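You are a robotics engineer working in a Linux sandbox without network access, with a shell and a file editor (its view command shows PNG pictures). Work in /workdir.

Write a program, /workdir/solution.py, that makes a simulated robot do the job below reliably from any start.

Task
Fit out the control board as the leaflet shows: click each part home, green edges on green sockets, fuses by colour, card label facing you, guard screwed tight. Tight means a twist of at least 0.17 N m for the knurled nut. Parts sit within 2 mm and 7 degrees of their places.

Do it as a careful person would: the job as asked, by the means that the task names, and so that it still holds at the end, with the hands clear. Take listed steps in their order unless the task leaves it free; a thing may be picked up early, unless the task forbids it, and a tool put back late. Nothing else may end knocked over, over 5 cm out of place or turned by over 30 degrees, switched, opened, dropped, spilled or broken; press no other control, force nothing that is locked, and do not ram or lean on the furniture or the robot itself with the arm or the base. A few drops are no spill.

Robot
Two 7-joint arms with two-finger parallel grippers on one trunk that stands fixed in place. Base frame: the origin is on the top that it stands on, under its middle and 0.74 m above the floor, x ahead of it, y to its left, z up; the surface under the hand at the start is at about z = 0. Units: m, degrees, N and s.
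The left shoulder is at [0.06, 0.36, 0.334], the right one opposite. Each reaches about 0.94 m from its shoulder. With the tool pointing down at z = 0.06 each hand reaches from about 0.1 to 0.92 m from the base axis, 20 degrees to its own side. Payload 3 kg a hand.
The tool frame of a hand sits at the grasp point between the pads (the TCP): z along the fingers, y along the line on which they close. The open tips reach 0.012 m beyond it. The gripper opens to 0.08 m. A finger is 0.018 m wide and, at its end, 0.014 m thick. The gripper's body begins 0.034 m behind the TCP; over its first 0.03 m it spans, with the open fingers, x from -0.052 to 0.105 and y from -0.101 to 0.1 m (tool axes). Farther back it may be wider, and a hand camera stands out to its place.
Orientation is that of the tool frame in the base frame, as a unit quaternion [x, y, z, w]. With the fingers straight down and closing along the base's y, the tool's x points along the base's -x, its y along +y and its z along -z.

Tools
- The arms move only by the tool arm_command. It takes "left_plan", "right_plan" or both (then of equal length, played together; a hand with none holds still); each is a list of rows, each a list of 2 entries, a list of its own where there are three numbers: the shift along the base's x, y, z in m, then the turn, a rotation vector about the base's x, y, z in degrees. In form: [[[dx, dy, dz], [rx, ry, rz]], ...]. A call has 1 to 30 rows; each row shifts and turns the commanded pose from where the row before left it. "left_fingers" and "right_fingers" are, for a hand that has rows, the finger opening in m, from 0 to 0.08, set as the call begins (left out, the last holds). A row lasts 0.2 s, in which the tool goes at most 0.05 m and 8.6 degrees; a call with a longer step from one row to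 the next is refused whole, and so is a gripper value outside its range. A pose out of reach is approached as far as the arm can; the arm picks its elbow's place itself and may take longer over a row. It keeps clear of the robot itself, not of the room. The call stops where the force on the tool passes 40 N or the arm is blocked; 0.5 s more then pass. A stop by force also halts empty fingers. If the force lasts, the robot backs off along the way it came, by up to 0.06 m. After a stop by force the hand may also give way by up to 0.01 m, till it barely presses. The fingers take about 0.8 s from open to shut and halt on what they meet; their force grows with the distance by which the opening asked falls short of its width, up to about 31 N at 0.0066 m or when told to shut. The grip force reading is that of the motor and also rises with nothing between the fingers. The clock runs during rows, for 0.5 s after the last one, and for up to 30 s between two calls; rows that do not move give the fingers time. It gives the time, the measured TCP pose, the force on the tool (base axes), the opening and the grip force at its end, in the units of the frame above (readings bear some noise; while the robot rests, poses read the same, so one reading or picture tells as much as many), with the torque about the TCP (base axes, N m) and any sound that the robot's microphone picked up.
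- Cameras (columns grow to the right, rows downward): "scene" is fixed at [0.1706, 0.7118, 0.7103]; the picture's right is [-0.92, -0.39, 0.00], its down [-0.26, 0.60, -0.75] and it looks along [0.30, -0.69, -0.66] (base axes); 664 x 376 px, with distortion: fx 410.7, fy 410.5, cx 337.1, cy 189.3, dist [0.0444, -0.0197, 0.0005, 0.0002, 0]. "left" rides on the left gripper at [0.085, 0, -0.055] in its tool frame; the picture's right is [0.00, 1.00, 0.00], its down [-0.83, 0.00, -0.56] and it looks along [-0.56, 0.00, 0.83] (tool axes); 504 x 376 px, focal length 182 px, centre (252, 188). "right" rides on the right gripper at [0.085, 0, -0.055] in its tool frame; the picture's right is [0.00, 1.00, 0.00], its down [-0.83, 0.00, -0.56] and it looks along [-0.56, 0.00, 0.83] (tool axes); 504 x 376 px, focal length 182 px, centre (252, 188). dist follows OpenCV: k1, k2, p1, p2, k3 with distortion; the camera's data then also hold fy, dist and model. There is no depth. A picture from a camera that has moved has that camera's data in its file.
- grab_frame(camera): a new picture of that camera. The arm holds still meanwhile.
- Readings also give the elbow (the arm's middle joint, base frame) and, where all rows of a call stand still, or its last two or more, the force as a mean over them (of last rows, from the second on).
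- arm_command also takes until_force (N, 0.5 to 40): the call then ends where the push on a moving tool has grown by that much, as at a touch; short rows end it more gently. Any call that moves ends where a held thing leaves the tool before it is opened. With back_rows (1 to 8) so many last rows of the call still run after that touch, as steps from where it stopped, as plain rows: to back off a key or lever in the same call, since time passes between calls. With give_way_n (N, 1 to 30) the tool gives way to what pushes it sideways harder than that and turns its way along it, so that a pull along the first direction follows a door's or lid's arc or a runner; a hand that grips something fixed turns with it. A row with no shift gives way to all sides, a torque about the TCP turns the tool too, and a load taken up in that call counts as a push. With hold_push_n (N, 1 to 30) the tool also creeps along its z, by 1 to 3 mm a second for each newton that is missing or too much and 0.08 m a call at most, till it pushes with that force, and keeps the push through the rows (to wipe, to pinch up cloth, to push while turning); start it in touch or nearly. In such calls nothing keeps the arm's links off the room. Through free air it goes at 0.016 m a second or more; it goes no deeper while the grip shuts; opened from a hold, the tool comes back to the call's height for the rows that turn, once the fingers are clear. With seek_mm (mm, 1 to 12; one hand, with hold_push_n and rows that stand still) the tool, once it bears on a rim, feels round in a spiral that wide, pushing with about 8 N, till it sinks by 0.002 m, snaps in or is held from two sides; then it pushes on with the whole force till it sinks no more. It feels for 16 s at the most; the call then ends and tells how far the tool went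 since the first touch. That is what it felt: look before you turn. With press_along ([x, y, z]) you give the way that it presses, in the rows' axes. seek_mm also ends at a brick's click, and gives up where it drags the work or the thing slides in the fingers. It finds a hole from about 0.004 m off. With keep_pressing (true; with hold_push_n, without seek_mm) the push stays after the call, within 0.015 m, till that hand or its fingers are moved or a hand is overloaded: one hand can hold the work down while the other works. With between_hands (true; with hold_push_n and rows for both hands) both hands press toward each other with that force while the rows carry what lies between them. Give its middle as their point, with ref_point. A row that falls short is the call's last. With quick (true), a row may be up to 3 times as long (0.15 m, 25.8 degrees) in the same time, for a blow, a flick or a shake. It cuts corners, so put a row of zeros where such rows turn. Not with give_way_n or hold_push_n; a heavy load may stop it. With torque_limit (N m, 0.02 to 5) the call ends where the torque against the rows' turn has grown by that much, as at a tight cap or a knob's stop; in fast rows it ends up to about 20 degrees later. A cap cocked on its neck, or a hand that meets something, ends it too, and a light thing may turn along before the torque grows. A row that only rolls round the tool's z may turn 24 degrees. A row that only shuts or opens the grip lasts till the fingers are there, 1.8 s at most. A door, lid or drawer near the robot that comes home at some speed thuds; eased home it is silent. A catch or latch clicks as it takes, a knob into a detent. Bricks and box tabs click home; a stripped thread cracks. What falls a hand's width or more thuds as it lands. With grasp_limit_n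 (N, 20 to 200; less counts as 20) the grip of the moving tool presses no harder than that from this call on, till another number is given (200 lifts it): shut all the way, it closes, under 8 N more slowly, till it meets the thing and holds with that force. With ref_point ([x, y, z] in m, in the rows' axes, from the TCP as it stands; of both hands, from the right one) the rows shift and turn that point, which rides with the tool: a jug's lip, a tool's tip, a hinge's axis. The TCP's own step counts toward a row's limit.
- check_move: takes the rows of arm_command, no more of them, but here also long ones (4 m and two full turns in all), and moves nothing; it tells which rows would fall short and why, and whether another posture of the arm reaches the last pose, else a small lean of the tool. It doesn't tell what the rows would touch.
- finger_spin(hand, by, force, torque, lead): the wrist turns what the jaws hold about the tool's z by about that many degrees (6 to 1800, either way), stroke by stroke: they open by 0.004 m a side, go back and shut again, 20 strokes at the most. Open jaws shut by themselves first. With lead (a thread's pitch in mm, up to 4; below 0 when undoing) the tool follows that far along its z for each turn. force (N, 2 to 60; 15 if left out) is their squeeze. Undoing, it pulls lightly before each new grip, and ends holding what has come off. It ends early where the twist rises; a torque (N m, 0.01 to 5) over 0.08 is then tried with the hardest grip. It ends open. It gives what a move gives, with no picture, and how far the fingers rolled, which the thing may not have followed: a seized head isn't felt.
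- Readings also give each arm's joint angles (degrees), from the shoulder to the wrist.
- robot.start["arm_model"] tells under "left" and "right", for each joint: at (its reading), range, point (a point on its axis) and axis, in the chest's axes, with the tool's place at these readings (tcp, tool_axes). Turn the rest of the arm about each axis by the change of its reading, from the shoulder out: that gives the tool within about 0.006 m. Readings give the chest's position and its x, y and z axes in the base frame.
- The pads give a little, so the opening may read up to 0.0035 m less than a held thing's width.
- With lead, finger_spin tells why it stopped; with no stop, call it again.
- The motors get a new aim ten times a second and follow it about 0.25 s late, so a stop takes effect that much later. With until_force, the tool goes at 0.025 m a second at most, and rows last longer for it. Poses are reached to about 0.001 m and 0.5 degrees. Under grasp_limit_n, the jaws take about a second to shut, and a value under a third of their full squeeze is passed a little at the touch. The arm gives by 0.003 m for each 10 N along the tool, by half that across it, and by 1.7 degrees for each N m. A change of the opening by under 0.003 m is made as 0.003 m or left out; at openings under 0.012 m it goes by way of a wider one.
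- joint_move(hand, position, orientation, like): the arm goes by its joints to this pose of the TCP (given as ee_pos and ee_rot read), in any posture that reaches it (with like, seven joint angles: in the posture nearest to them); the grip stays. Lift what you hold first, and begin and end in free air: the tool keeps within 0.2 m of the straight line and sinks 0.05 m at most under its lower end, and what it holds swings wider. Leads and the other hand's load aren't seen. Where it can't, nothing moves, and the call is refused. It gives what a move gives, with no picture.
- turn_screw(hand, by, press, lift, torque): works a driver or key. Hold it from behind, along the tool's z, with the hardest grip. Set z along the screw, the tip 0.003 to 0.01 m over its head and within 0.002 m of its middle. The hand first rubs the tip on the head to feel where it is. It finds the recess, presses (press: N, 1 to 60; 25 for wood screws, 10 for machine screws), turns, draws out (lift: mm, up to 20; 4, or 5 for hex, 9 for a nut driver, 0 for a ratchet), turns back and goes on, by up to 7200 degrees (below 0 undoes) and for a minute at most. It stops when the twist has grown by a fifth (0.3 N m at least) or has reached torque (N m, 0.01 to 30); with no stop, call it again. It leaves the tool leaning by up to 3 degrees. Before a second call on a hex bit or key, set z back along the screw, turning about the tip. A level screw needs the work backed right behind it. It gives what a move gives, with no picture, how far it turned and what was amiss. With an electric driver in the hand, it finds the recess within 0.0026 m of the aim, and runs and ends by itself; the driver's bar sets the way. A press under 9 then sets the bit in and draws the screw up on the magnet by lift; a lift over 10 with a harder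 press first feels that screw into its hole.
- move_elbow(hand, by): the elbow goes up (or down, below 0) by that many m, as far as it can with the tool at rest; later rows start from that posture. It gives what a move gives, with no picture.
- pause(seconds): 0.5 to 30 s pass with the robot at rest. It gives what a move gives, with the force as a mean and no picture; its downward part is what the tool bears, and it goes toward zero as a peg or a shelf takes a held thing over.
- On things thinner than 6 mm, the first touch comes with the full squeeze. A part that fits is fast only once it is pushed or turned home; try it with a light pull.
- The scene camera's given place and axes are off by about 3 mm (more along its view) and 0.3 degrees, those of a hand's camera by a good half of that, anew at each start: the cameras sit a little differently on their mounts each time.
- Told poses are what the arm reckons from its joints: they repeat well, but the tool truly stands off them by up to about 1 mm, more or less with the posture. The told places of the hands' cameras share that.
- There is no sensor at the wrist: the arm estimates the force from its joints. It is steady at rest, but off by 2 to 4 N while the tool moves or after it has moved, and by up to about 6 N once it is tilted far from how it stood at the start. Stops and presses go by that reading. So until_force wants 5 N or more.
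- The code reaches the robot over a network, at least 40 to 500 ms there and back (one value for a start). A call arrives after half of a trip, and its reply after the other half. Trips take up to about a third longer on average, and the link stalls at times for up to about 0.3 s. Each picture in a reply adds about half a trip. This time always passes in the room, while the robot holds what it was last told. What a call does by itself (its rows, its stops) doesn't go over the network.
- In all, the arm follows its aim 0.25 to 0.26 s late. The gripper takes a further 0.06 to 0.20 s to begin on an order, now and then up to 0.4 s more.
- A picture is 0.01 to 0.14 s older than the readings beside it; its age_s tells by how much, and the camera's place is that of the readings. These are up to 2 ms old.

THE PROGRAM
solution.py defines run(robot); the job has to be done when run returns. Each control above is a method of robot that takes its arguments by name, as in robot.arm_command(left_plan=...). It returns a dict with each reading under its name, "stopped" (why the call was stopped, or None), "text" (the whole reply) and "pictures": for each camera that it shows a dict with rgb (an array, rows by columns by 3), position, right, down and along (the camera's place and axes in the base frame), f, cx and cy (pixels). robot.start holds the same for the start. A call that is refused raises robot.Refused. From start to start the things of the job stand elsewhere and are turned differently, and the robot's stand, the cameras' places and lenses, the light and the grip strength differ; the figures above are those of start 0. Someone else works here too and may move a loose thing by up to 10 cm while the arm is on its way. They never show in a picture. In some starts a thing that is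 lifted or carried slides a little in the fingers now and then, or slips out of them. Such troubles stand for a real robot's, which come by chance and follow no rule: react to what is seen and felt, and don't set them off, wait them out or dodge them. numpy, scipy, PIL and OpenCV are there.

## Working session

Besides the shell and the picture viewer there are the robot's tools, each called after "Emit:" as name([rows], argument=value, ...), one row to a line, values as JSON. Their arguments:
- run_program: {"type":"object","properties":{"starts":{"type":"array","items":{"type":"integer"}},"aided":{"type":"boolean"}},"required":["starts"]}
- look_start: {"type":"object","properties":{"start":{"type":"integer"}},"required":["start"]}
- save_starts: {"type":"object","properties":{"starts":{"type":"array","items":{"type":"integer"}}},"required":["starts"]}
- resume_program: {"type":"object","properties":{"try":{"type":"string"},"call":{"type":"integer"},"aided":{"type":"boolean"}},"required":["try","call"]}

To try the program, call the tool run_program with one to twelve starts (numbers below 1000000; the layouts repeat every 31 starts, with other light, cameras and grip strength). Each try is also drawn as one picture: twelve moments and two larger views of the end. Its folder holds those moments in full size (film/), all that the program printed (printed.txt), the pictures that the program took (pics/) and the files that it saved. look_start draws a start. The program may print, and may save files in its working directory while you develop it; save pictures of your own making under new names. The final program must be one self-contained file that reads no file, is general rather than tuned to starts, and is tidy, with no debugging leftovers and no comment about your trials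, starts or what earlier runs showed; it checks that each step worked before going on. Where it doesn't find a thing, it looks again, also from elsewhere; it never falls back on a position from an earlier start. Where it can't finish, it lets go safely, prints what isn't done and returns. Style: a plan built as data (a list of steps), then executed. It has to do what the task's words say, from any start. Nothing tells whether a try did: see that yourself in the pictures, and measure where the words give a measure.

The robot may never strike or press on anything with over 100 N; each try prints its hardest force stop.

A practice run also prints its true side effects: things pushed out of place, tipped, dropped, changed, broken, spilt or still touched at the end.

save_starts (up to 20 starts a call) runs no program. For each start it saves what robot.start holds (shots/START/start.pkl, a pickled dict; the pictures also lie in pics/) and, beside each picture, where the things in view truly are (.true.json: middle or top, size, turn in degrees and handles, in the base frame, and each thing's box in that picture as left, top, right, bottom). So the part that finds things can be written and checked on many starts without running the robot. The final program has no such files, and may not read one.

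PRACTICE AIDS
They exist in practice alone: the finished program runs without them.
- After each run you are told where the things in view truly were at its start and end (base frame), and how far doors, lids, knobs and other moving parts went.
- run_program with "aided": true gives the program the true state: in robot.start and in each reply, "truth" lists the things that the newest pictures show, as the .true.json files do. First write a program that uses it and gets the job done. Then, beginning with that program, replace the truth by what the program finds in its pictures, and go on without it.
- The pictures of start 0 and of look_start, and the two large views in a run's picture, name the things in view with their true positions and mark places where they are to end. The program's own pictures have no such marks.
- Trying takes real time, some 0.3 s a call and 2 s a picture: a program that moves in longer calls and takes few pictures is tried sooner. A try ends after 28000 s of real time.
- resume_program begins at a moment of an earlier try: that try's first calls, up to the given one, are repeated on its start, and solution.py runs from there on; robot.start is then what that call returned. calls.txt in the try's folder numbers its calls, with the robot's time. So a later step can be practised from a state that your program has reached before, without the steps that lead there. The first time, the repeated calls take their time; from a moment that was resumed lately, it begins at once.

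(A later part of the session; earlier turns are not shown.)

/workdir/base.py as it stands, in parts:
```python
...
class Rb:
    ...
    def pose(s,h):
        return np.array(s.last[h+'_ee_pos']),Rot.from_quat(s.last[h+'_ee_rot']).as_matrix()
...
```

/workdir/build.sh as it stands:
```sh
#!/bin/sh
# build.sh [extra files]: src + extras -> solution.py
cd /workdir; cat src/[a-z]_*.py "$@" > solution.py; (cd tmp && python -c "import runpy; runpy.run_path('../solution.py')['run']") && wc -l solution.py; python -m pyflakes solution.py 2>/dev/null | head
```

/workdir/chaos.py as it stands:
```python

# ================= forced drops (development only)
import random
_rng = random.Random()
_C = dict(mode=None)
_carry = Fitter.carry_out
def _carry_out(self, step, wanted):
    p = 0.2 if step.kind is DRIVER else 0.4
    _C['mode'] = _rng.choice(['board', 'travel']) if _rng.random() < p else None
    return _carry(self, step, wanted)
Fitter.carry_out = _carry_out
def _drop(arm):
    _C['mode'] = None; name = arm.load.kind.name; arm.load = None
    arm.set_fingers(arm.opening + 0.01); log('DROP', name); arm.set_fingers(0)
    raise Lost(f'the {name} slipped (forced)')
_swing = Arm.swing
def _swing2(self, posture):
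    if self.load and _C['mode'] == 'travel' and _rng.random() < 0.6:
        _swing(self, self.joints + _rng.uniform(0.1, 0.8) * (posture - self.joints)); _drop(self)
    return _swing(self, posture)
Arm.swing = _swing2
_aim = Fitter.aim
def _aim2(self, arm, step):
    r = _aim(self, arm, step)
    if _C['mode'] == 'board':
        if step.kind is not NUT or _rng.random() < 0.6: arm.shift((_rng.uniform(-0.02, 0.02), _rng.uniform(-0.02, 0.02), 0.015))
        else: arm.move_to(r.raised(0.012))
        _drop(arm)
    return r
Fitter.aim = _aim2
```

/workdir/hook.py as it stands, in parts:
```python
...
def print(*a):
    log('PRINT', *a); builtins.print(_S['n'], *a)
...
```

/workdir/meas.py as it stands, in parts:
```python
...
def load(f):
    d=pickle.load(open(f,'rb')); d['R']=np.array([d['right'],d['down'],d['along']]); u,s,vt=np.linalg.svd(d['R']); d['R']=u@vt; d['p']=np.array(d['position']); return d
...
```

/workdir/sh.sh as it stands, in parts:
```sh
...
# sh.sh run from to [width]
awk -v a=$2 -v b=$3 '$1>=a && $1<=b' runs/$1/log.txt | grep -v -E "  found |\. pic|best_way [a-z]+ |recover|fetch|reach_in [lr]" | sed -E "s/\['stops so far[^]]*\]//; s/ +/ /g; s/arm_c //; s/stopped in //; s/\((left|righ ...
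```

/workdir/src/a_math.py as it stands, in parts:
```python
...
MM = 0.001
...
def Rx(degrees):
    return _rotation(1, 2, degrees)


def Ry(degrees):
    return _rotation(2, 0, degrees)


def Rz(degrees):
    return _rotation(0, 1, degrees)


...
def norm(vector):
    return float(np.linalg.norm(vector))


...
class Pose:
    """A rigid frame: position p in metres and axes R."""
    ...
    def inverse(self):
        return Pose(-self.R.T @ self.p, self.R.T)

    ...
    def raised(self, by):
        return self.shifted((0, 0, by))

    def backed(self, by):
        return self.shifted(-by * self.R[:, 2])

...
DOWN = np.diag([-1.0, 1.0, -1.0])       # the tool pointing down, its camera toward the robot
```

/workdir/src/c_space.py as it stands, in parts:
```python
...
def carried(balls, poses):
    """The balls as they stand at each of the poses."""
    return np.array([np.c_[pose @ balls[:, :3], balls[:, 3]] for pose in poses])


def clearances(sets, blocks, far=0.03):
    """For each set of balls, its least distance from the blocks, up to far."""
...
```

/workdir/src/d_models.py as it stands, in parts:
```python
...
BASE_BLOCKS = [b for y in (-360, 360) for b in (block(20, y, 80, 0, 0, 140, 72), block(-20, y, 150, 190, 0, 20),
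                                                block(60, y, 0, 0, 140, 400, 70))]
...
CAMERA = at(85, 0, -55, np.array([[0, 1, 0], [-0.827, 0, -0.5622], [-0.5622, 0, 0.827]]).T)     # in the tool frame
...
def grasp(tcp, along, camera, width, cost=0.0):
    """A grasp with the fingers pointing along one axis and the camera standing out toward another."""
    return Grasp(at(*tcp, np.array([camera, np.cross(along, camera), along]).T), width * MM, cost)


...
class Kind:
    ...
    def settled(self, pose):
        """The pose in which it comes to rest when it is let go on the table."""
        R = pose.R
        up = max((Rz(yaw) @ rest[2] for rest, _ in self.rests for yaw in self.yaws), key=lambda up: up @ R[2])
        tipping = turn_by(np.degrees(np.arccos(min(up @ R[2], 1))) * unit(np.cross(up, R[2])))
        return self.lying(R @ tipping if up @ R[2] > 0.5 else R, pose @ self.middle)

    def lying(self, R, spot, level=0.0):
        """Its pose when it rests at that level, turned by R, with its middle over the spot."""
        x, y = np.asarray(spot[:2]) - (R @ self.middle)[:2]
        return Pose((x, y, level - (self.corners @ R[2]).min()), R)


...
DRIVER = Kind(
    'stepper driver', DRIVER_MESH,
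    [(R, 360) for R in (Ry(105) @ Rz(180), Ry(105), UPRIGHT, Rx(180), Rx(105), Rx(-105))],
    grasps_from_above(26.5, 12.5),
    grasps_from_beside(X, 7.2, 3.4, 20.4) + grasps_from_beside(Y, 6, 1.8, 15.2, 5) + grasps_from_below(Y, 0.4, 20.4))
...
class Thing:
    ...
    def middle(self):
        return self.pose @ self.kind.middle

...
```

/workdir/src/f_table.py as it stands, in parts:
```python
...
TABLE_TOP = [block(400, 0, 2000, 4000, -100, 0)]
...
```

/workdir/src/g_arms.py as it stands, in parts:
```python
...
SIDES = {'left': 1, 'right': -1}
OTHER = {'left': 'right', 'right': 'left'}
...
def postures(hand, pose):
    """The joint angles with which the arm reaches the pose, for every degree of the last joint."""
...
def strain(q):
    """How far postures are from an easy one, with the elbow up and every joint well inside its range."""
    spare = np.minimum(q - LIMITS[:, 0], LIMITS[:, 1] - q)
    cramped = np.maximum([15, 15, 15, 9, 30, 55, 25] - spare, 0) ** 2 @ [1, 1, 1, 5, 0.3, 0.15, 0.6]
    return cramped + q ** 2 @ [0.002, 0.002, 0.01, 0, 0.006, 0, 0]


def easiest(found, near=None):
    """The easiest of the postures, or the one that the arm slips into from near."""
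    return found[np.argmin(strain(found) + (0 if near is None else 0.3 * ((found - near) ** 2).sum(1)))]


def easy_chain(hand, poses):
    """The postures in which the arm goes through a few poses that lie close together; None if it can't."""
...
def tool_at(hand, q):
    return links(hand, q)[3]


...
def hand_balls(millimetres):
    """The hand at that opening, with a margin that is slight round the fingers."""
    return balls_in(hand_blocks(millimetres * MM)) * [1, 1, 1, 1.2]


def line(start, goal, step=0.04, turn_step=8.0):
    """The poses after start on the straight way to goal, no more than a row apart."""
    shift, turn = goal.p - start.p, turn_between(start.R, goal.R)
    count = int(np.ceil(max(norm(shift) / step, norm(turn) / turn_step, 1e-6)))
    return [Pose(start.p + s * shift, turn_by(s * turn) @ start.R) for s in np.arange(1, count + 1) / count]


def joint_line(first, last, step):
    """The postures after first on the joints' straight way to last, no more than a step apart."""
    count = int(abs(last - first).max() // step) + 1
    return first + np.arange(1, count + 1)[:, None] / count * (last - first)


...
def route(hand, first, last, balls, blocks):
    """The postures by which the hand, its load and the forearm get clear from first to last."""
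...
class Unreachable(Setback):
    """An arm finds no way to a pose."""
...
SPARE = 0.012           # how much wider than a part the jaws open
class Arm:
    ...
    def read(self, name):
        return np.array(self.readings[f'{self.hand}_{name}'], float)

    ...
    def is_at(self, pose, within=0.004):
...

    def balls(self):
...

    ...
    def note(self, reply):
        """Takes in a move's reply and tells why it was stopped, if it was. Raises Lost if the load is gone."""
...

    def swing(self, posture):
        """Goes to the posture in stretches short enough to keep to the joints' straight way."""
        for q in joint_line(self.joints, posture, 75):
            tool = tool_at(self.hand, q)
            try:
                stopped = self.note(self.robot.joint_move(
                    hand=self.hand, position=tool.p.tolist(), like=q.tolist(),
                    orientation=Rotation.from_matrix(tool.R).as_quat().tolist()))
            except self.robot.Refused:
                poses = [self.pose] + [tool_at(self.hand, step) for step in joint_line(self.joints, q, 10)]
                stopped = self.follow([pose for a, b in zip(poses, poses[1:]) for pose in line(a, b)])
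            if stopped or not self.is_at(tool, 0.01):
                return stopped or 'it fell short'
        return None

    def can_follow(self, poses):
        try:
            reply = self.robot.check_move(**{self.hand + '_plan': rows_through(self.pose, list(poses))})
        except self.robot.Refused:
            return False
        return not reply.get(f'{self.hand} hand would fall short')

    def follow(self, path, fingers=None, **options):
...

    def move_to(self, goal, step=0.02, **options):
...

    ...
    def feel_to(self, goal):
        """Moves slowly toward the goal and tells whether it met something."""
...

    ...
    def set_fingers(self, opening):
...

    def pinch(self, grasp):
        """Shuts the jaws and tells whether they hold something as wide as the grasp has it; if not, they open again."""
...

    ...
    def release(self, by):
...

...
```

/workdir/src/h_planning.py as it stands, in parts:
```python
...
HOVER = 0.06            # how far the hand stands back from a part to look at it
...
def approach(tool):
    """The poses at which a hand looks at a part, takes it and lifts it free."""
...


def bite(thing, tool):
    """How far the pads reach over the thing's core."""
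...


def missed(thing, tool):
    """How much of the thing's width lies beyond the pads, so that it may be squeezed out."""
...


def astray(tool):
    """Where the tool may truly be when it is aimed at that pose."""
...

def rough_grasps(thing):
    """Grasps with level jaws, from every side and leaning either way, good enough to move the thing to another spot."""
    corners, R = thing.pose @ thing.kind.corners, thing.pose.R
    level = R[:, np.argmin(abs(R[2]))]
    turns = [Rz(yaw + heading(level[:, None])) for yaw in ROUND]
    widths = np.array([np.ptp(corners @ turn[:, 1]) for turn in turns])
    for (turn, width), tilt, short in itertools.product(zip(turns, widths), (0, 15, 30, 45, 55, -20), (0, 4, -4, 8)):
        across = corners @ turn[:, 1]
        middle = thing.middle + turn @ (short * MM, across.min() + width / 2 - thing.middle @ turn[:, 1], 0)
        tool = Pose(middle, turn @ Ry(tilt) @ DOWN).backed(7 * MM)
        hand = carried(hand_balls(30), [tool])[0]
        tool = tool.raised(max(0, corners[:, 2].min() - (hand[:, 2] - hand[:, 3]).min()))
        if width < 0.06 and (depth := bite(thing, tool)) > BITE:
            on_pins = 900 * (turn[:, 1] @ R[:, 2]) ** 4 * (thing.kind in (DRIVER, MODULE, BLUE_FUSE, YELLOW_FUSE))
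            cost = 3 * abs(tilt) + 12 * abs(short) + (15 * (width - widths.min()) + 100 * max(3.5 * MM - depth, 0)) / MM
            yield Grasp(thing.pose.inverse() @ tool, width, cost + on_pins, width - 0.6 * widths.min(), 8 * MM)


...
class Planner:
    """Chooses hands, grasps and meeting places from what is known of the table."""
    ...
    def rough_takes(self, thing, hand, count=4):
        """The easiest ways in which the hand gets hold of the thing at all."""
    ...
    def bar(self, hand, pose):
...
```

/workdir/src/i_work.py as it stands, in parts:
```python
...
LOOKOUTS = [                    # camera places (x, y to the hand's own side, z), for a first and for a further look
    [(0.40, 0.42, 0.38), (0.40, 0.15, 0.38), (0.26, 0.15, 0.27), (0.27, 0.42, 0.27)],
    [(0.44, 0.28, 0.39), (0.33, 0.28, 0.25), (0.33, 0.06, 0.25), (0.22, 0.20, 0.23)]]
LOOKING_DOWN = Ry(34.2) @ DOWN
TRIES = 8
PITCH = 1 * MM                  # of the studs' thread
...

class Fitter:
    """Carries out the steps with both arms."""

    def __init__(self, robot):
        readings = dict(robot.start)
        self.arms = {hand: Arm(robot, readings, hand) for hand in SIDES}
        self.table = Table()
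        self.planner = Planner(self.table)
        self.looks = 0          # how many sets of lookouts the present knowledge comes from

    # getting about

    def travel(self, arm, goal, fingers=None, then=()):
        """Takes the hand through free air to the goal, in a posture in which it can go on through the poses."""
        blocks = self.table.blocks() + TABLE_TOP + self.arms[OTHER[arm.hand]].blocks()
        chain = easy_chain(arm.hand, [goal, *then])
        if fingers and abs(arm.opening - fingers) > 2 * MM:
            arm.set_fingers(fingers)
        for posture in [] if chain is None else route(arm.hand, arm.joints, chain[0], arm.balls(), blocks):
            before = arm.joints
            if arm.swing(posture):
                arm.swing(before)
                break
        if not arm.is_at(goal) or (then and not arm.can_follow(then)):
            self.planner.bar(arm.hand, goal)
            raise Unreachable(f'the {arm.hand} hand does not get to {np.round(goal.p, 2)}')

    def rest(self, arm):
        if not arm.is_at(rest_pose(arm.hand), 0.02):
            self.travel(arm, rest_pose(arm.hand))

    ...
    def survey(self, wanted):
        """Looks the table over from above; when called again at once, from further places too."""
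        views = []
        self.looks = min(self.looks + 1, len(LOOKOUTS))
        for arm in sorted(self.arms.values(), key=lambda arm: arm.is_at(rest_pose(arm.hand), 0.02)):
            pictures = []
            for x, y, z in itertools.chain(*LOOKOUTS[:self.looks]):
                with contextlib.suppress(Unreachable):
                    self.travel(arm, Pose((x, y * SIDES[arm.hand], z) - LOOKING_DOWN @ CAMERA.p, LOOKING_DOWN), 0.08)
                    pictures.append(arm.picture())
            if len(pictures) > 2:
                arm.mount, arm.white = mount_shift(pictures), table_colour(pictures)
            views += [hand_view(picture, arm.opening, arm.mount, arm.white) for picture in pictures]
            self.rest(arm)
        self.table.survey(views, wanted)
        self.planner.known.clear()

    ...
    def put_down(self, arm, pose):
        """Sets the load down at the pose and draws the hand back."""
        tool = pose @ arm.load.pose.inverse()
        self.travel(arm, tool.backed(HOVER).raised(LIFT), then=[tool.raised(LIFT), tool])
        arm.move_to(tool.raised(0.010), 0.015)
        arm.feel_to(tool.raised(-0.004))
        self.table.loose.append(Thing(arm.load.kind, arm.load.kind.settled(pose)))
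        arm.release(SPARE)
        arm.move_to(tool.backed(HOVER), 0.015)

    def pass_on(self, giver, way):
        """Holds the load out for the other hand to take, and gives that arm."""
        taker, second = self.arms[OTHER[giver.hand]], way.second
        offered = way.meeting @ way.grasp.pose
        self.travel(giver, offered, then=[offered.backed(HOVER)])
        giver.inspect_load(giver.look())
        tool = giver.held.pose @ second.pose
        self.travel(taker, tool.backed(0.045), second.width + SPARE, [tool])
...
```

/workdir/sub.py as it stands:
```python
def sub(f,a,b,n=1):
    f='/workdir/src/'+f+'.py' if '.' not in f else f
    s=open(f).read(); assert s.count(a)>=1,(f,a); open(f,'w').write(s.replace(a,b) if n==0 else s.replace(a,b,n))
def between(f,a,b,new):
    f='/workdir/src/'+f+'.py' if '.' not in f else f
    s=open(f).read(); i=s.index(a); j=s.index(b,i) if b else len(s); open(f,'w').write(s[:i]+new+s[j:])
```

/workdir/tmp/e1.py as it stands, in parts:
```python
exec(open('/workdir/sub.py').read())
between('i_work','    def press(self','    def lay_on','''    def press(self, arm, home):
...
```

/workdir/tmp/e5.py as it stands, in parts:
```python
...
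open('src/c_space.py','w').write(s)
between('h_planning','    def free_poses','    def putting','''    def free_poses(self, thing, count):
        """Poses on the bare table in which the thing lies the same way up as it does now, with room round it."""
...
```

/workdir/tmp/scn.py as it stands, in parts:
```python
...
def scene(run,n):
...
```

```bash
cd /workdir && cat > tmp/e2.py <<'E'
exec(open('/workdir/sub.py').read())
between('i_work','    def travel(self','    def rest(self','''    def go_to(self, arm, posture):
        """Swings the arm to the posture by a clear route, and tells whether it got there."""
        blocks = self.table.blocks() + TABLE_TOP + self.arms[OTHER[arm.hand]].blocks()
        way = route(arm.hand, arm.joints, posture, arm.balls(), blocks)
        for station in way:
            before = arm.joints
            if not arm.swing(station):
                arm.swing(before)
                return False
        return bool(way)

    def travel(self, arm, goal, fingers=None, then=()):
        """Takes the hand through free air to the goal, in a posture in which it can go on through the poses."""
        chain = easy_chain(arm.hand, [goal, *then])
        if fingers and abs(arm.opening - fingers) > 2 * MM:
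            arm.set_fingers(fingers)
        if chain is not None and not self.go_to(arm, chain[0]):
            self.go_to(arm, easiest(postures(arm.hand, lookout(arm.hand, *LOOKOUTS[0][0]))))
            self.go_to(arm, chain[0])
        if not arm.is_at(goal) or (then and not arm.can_follow(then)):
            self.planner.bar(arm.hand, goal)
            raise Unreachable(f'the {arm.hand} hand does not get to {np.round(goal.p, 2)}')

''')
sub('i_work','''LOOKING_DOWN = Ry(34.2) @ DOWN
''','')
sub('i_work','''

class Fitter:''','''

def lookout(hand, x, y, z):
    """The tool's pose in which the hand's camera looks straight down from that place."""
    axes = Ry(34.2) @ DOWN
    return Pose((x, y * SIDES[hand], z) - axes @ CAMERA.p, axes)


class Fitter:''')
sub('i_work','''            for x, y, z in itertools.chain(*LOOKOUTS[:self.looks]):
                with contextlib.suppress(Unreachable):
                    self.travel(arm, Pose((x, y * SIDES[arm.hand], z) - LOOKING_DOWN @ CAMERA.p, LOOKING_DOWN), 0.08)
''','''            for place in itertools.chain(*LOOKOUTS[:self.looks]):
                with contextlib.suppress(Unreachable):
                    self.travel(arm, lookout(arm.hand, *place), 0.08)
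''')
sub('i_work','''        arm.move_to(tool.raised(0.010), 0.015)
        arm.feel_to(tool.raised(-0.004))
        self.table.loose.append(Thing(arm.load.kind, arm.load.kind.settled(pose)))
        arm.release(SPARE)
        arm.move_to(tool.backed(HOVER), 0.015)
''','''        self.table.loose.append(Thing(arm.load.kind, arm.load.kind.settled(pose)))
        for slant in (0, -10, 10, -15, 15, -10, 10):
            slanted = tool @ Pose(R=Ry(slant))
            arm.move_to(slanted.raised(0.010), 0.015)
            arm.feel_to(slanted.raised(-0.004))
            arm.release(SPARE)
            arm.move_to(tool.backed(0.04), 0.015)
            if not arm.pinch(arm.grasp):
                break
        arm.move_to(tool.backed(HOVER))
''')
sub('i_work','"""Sets the load down at the pose and draws the hand back."""','"""Sets the load down at the pose; again and at a slant, if the jaws then find it hanging on a pad."""')
between('g_arms','    def swing(self','    def can_follow','''    def swing(self, posture):
        """Goes to the posture in stretches short enough to keep to the joints' straight way. Tells if it got there."""
        for q in joint_line(self.joints, posture, 75):
            tool = tool_at(self.hand, q)
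            try:
                stopped = self.note(self.robot.joint_move(
                    hand=self.hand, position=tool.p.tolist(), like=q.tolist(),
                    orientation=Rotation.from_matrix(tool.R).as_quat().tolist()))
            except self.robot.Refused:
                poses = [tool_at(self.hand, step) for step in joint_line(self.joints, q, 10)]
                path = [pose for a, b in zip([self.pose] + poses, poses) for pose in line(a, b)]
                stopped = not self.can_follow(poses) or self.follow(path)
            if stopped or not self.is_at(tool, 0.01):
                return False
        return True

''')
sub('h_planning','(0, 4, -4, 8)):','(0, 4, -4, 8, -7)):')
sub('h_planning','''            cost = 3 * abs(tilt) + 12 * abs(short) + (15 * (width - widths.min()) + 100 * max(3.5 * MM - depth, 0)) / MM
''','''            x, _, z = tool.inverse() @ thing.middle / MM
            askew = (width - widths.min()) / MM * 15 * (1 + max(abs(x) - 5, z - 8, 0))
            cost = 3 * abs(tilt) + 12 * abs(short) + askew + 100 * max(3.5 - depth / MM, 0)
''')
E
python tmp/e2.py; ./build.sh hook.py; cat > tmp/r239.py <<'E'
exec(open('/workdir/tmp/scn.py').read())
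np.set_printoptions(precision=0,suppress=True)
tb,step=scene('035_start239',22); tb.loose=[t for t in tb.loose if norm(t.middle[:2]-(.192,.133))>0.02]
q=np.array([-30,-20,88,162,-131,-12,0.]); goal=Pose((.44,.2614,.1188),Rx(-45)@Rz(-90)@DOWN)
ch=easy_chain('left',[goal,goal.backed(HOVER)]); print(ch[0])
for w in route('left',q,ch[0],hand_balls(20),tb.blocks()+TABLE_TOP): print(w,tool_at('left',w).p*1e3,strain(w))
l=easiest(postures('left',lookout('left',*LOOKOUTS[0][0]))); print('look',l)
for w in route('left',q,l,hand_balls(20),tb.blocks()+TABLE_TOP): print(w,tool_at('left',w).p*1e3,strain(w))
E
./py tmp/r239.py; ./py tmp/b14.py 035_start231:300 034_start200:300 034_start216:450:5 034_start213:474 034_start212:355
```

```text
2222 solution.py
[  -7.    5.    8.  152.   69.   48. -149.]
[  -7.    5.    8.  152.   69.   48. -149.] [440. 261. 119.] 29.536688609858338
look [-13.  -4.   6. 128.  -4.  90.  -6.]
[-13.  -4.   6. 128.  -4.  90.  -6.] [439. 420. 287.] 0.808436804915891
Still running in the background as job /tmp/bash_jobs.1000/2a85a4c217f9 (pid 4149).
```

```bash
tail -n +6 /tmp/bash_jobs.1000/2a85a4c217f9/stdout | cut -c1-200; cat /tmp/bash_jobs.1000/2a85a4c217f9/stderr | tail
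```

```text
035_start231:300 driver X (1595, 'left', 'driver[134 427   8] up[ 0.97  0.   -0.26] s0.78', '', 'aside') t15
   driver[134 427   8] up[ 0.97  0.   -0.26] s0.78
      left 1359 g449 w22.9 bite 4.2 miss 1.4 [140. 435.  18.] [-0.59 -0.57 -0.57] [-0.69  0.72  0.  ] base 11
      left 1598 g701 w22.9 bite 2.6 miss 2.9 [143. 437.  18.] [-0.59 -0.57 -0.57] [-0.69  0.72  0.  ] base 15
      left 1979 g444 w20.6 bite 1.7 miss 7.4 [146. 434.  18.] [-0.72 -0.39 -0.57] [-0.48  0.88  0.  ] base 13
034_start200:300 driver X None t10
   driver[124 426   7] up[ 0.97  0.   -0.26] s0.75
034_start216:450:5 blue fuse (1074, 'left', 'fuse[ 104 -112    6] up[-0.39  0.92  0.01] s0.63', '', 'aside') t22
   fuse[ 104 -112    6] up[-0.39  0.92  0.01] s0.63
      left 817 g670 w25.1 bite 4.1 miss 1.5 [ 104. -111.   17.] [-0. -0. -1.] [ 0.02 -1.   -0.  ] base 30
      left 899 g670 w25.1 bite 4.1 miss 1.5 [ 104. -111.   17.] [-0. -0. -1.] [-0.02  1.    0.  ] base 30
      left 946 g773 w25.1 bite 3.6 miss 1.8 [ 102. -111.   18.] [-0.26 -0.01 -0.97] [-0.02  1.    0.  ] base 30
      right 1292 g788 w25.1 bite 3.4 miss 1.8 [ 103. -111.   19.] [-0.34 -0.01 -0.94] [ 0.02 -1.   -0.  ] base 30
      right 1305 g1073 w23.0 bite 2.7 miss 1.9 [ 104. -112.   19.] [-0.48 -0.14 -0.87] [-0.28  0.96 -0.  ] base 30
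      right 1313 g670 w25.1 bite 4.1 miss 1.5 [ 104. -111.   17.] [-0. -0. -1.] [ 0.02 -1.   -0.  ] base 30
034_start213:474 yellow fuse (754, 'left', 'fuse[ 373 -128    2] up[0.   1.   0.05] s0.71', '', 'aside') t10
   fuse[ 373 -128    2] up[0.   1.   0.05] s0.71
      left 480 g354 w21.3 bite 3.1 miss 0.5 [ 371. -132.   14.] [ 0.2   0.68 -0.71] [ 0.96 -0.28 -0.  ] base 30
      left 501 g427 w24.4 bite 3.1 miss 1.2 [ 372. -132.   13.] [-0. -0. -1.] [ 1.   -0.02  0.  ] base 30
      left 584 g517 w24.4 bite 3.1 miss 1.8 [ 372. -136.   13.] [-0. -0. -1.] [ 1.   -0.02  0.  ] base 30
      right 564 g354 w21.3 bite 3.1 miss 0.5 [ 371. -132.   14.] [ 0.2   0.68 -0.71] [ 0.96 -0.28 -0.  ] base 30
      right 576 g427 w24.4 bite 3.1 miss 1.2 [ 372. -132.   13.] [-0. -0. -1.] [ 1.   -0.02  0.  ] base 30
      right 660 g517 w24.4 bite 3.1 miss 1.8 [ 372. -136.   13.] [-0. -0. -1.] [ 1.   -0.02  0.  ] base 30
034_start212:355 yellow fuse (1106, 'right', 'fuse[283 -89   3] up[0.   1.   0.05] s0.77', '', 'aside') t12
   fuse[283 -89   3] up[0.   1.   0.05] s0.77
      left 892 g687 w19.0 bite 1.9 miss 0.0 [286. -91.  16.] [ 0.43 -0.25 -0.87] [-0.5  -0.86 -0.  ] base 30
      left 1102 g1014 w19.5 bite 3.1 miss 0.0 [281. -92.  13.] [-0. -0. -1.] [ 0.86 -0.5   0.  ] base 30
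      left 1120 g1066 w19.5 bite 3.1 miss 0.0 [279. -96.  13.] [-0. -0. -1.] [ 0.86 -0.5   0.  ] base 30
      right 851 g687 w19.0 bite 1.9 miss 0.0 [286. -91.  16.] [ 0.43 -0.25 -0.87] [-0.5  -0.86 -0.  ] base 30
      right 918 g676 w19.0 bite 1.9 miss 0.0 [288. -92.  16.] [ 0.3  -0.17 -0.94] [0.5  0.86 0.  ] base 30
      right 1162 g1083 w19.5 bite 2.8 miss 0.0 [282. -91.  14.] [-0.13 -0.22 -0.97] [-0.86  0.5  -0.  ] base 30
```

```bash
cd /workdir && cat > tmp/b15.py <<'E'
exec(open('/workdir/tmp/scn.py').read())
tb,step=scene('035_start231',300); pl=Planner(tb)
th=[t for t in tb.loose if t.kind is DRIVER][0]; th.pose=DRIVER.lying(Rz(102-29)@th.pose.R,(.141,.439))
for h in SIDES:
    for w in pl.rough_takes(th,h,6):
        tool=th.pose@w.grasp.pose
        print('     ',h,round(w.cost),'g%.0f'%w.grasp.cost,'w%.1f'%(w.grasp.width*1e3),'bite %.1f'%(bite(th,tool)*1e3),(tool.inverse()@th.middle*1e3).round(1),'miss %.1f'%(1e3*max(missed(th,t) for t in astray(tool))),(tool.p*1e3).round(),tool.R[:,2].round(2),tool.R[:,1].round(2),'base %.0f'%(1e3*clearances(carried(hand_balls(round((w.grasp.width+SPARE)/MM)),approach(tool)),BASE_BLOCKS).min()))
E
./py tmp/b15.py; awk '$1>=300 && $1<=308 || $1>=350 && $1<=366' runs/035_start231/log.txt | grep -v -E "\. pic|recover|found" | sed -E 's/ +/ /g; s/stepper //g; s/ cpu.*//; s/ T [-0-9.]+//; s/F \[[^]]*\]//' | cut -c1-330; ./build.sh hook.py chaos.py
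```

```text
      left 1465 g855 w29.7 bite 5.6 [-5.5  1.2 10.8] miss 2.3 [145. 443.  18.] [-0.45 -0.69 -0.57] [-0.84  0.55  0.  ] base 18
      left 1635 g1144 w30.5 bite 5.9 [-5.5  0.9 10.8] miss 0.6 [146. 442.  18.] [-0.61 -0.55 -0.57] [-0.67  0.75  0.  ] base 21
      left 1685 g878 w29.7 bite 6.2 [-7.8  1.2  7.6] miss 2.5 [143. 440.  18.] [-0.45 -0.69 -0.57] [-0.84  0.55  0.  ] base 14
      left 1793 g244 w22.9 bite 6.8 [-6.4 -1.   9.9] miss 2.6 [143. 448.  15.] [-0.02 -0.34 -0.94] [ 1.   -0.06 -0.  ] base 10
      left 1801 g1348 w29.7 bite 4.5 [-3.2  1.2 14.1] miss 2.3 [147. 446.  18.] [-0.45 -0.69 -0.57] [-0.84  0.55  0.  ] base 22
      left 1887 g499 w29.7 bite 8.1 [-3.7 -1.2  8.4] miss 0.1 [145. 444.  14.] [-0.19 -0.29 -0.94] [ 0.84 -0.55 -0.  ] base 11
 300 545.2 . r joint 0 -> [240.5 -710.2 330.4]y-60 l0,-0  op 0.0797 0.0 q -52 -27 -10 146 -5 61 2 
 300 545.2 fetch driver X
 300 545.2 best_way driver X
 300 545.2 best_way = Way(1394 left driver[133.9 427.0 8.1]h29 up[ 0.97 0. -0.26] s0.78 w22.9 meet None aside [200.2 51.5 10.5]y89 l-75,2)
 300 545.2 take left driver[133.9 427.0 8.1]h29 up[ 0.97 0. -0.26] s0.78 .
 300 545.2 travel left [175.6 468.5 52.7]y44 l-38,40 0.0349 .
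 301 576.5 . l arm_c 1 fingers=0.0349 -> [240.0 709.9 330.1]y60 l0,-0  op 0.0347 0.2 q -52 -27 -10 146 -5 61 1 
 302 580.3 . l joint 0 -> [417.6 459.6 317.6]y-1 l-24,15  op 0.0347 0.0 q -27 -15 3 136 16 84 -31 
 303 583.5 . l joint 0 -> [253.6 378.2 148.1]y39 l-58,34  op 0.0347 0.0 q 17 6 -48 156 29 87 -15 
 304 585.4 . l joint 0 -> [175.7 468.6 52.9]y44 l-38,39  op 0.0347 0.1 q 35 43 -62 157 40 75 -34 
 305 585.4 . check ["left hand would fall short: row 3 (row 3: the arm would meet the robot's body; short by 0.003 m and 0.0 degrees; another posture of the arm reaches the last pose)"]
 305 585.4 take = False
 305 585.4 best_way driver X
 305 585.4 best_way = Way(2213 left driver[133.9 427.0 8.1]h29 up[ 0.97 0. -0.26] s0.78 w20.6 meet None aside [200.2 51.5 10.5]y89 l-75,2)
 305 585.4 take left driver[133.9 427.0 8.1]h29 up[ 0.97 0. -0.26] s0.78 .
 305 585.4 travel left [189.0 457.3 52.7]y29 l-27,48 0.0326 .
 306 598.5 . l arm_c 1 fingers=0.0326 -> [175.9 468.6 52.5]y44 l-38,40  op 0.0318 0.0 q 35 43 -62 157 40 75 -34 
 307 599.7 . l joint 0 -> [189.4 457.5 52.5]y29 l-27,48  op 0.0318 0.0 q 46 43 -61 157 37 73 -36 
 308 599.7 . check ["left hand would fall short: row 3 (row 3: the arm would meet the robot's body; short by 0.005 m and 0.0 degrees; another posture of the arm reaches the last pose)"]
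 308 599.7 take = False
 308 599.7 best_way driver X
 308 599.7 travel left [240.0 710.0 330.0]y60 l0,-0
 350 668.5 . r joint 0 -> [239.5 -710.8 330.2]y-60 l-0,-0  op 0.0797 0.2 q -52 -27 -10 146 -5 61 1 
 350 668.5 fetch driver X
 350 668.5 best_way driver X
 350 668.5 best_way = Way(1394 left driver[133.8 427.1 7.9]h29 up[ 0.97 0. -0.26] s0.78 w22.9 meet None aside [200.2 51.5 10.5]y89 l-75,2)
 350 668.5 take left driver[133.8 427.1 7.9]h29 up[ 0.97 0. -0.26] s0.78 .
 350 668.5 travel left [175.6 468.7 52.5]y44 l-38,40 0.0349 .
 351 700.0 . l arm_c 1 fingers=0.0349 -> [239.9 710.0 329.9]y60 l-0,-0  op 0.0347 0.1 q -53 -27 -10 146 -5 61 1 
 352 703.1 . l joint 0 -> [416.9 459.8 318.2]y-1 l-24,15  op 0.0347 0.0 q -28 -15 4 136 16 84 -31 
 353 705.5 . l joint 0 -> [253.5 378.0 148.3]y40 l-58,34  op 0.0347 0.0 q 17 6 -48 157 29 86 -14 
 354 707.4 . l joint 0 -> [175.4 468.6 52.4]y44 l-38,39  op 0.0347 0.1 q 35 43 -62 157 40 75 -34 
 355 707.4 . check ["left hand would fall short: row 3 (row 3: the arm would meet the robot's body; short by 0.003 m and 0.0 degrees; another posture of the arm reaches the last pose)"]
 355 707.4 take = False
 355 707.4 best_way driver X
 355 707.4 best_way = Way(1848 left driver[133.8 427.1 7.9]h29 up[ 0.97 0. -0.26] s0.78 w26.8 meet None aside [206.0 49.9 10.5]y59 l-64,39)
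 355 707.4 take left driver[133.8 427.1 7.9]h29 up[ 0.97 0. -0.26] s0.78 .
 355 707.4 travel left [165.2 481.6 52.5]y59 l-47,28 0.0388 .
 356 720.2 . l arm_c 1 fingers=0.0388 -> [175.4 468.3 52.4]y44 l-38,40  op 0.0387 0.1 q 35 42 -62 157 40 75 -34 
 357 721.5 . l joint 0 -> [165.1 481.5 91.9]y59 l-47,29  op 0.0387 0.0 q 33 37 -74 159 36 80 -28 
 358 722.9 . l joint 0 -> [164.8 481.8 51.9]y59 l-47,29  op 0.0387 0.0 q 21 38 -60 157 39 74 -29 
 359 722.9 look_again left driver[133.8 427.1 7.9]h29 up[ 0.97 0. -0.26] s0.78
 360 722.9 look_again = driver[133.8 426.6 7.9]h29 up[ 0.97 0. -0.26] s0.84
 360 722.9 TRUTH driver [0.134, 0.427, 0.008] 29.0 105 err [-0.2 -0.4 -0.1]
 361 724.9 . l arm_c 3 -> [150.8 457.0 32.8]y59 l-47,28  op 0.0387 0.1 q 20 39 -54 160 45 70 -31 
 361 724.9 reach_in left [139.8 439.0 18.1]y59 l-47,29 driver[133.8 426.6 7.9]h29 up[ 0.97 0. -0.26] s0.84
 362 728.2 . l arm_c 13 force=6 -> [140.2 438.0 20.2]y59 l-47,29  op 0.0387 0.1 q 19 40 -50 162 49 68 -32 
 363 729.6 . l arm_c 4 force=6 -> [140.7 439.1 17.0]y59 l-47,29  op 0.0387 0.1 q 18 40 -49 161 49 67 -33 stopped in row 4 (left hand): the force on the tool changed by as much as was asked 
 363 729.6 reach_in = True
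 364 730.9 . l arm_c 1 fingers=0.0 -> [140.6 439.2 16.9]y59 l-47,29  op 0.0117 30.2 q 18 41 -49 161 49 67 -33 
 364 730.9 take = True
 365 733.2 . l arm_c 8 -> [165.6 481.0 67.9]y59 l-47,29  op 0.0117 30.1 q 23 34 -64 158 36 75 -26 
 365 733.2 put_down left [206.0 49.9 10.5]y59 l-64,39
 365 733.2 travel left [200.0 -22.9 69.0]y-91 l55,-1
 366 735.6 . l joint 0 -> [183.3 194.8 160.1]y-22 l7,58  op 0.0117 30.0 q 62 -4 -29 158 21 81 -3 
2252 solution.py
```

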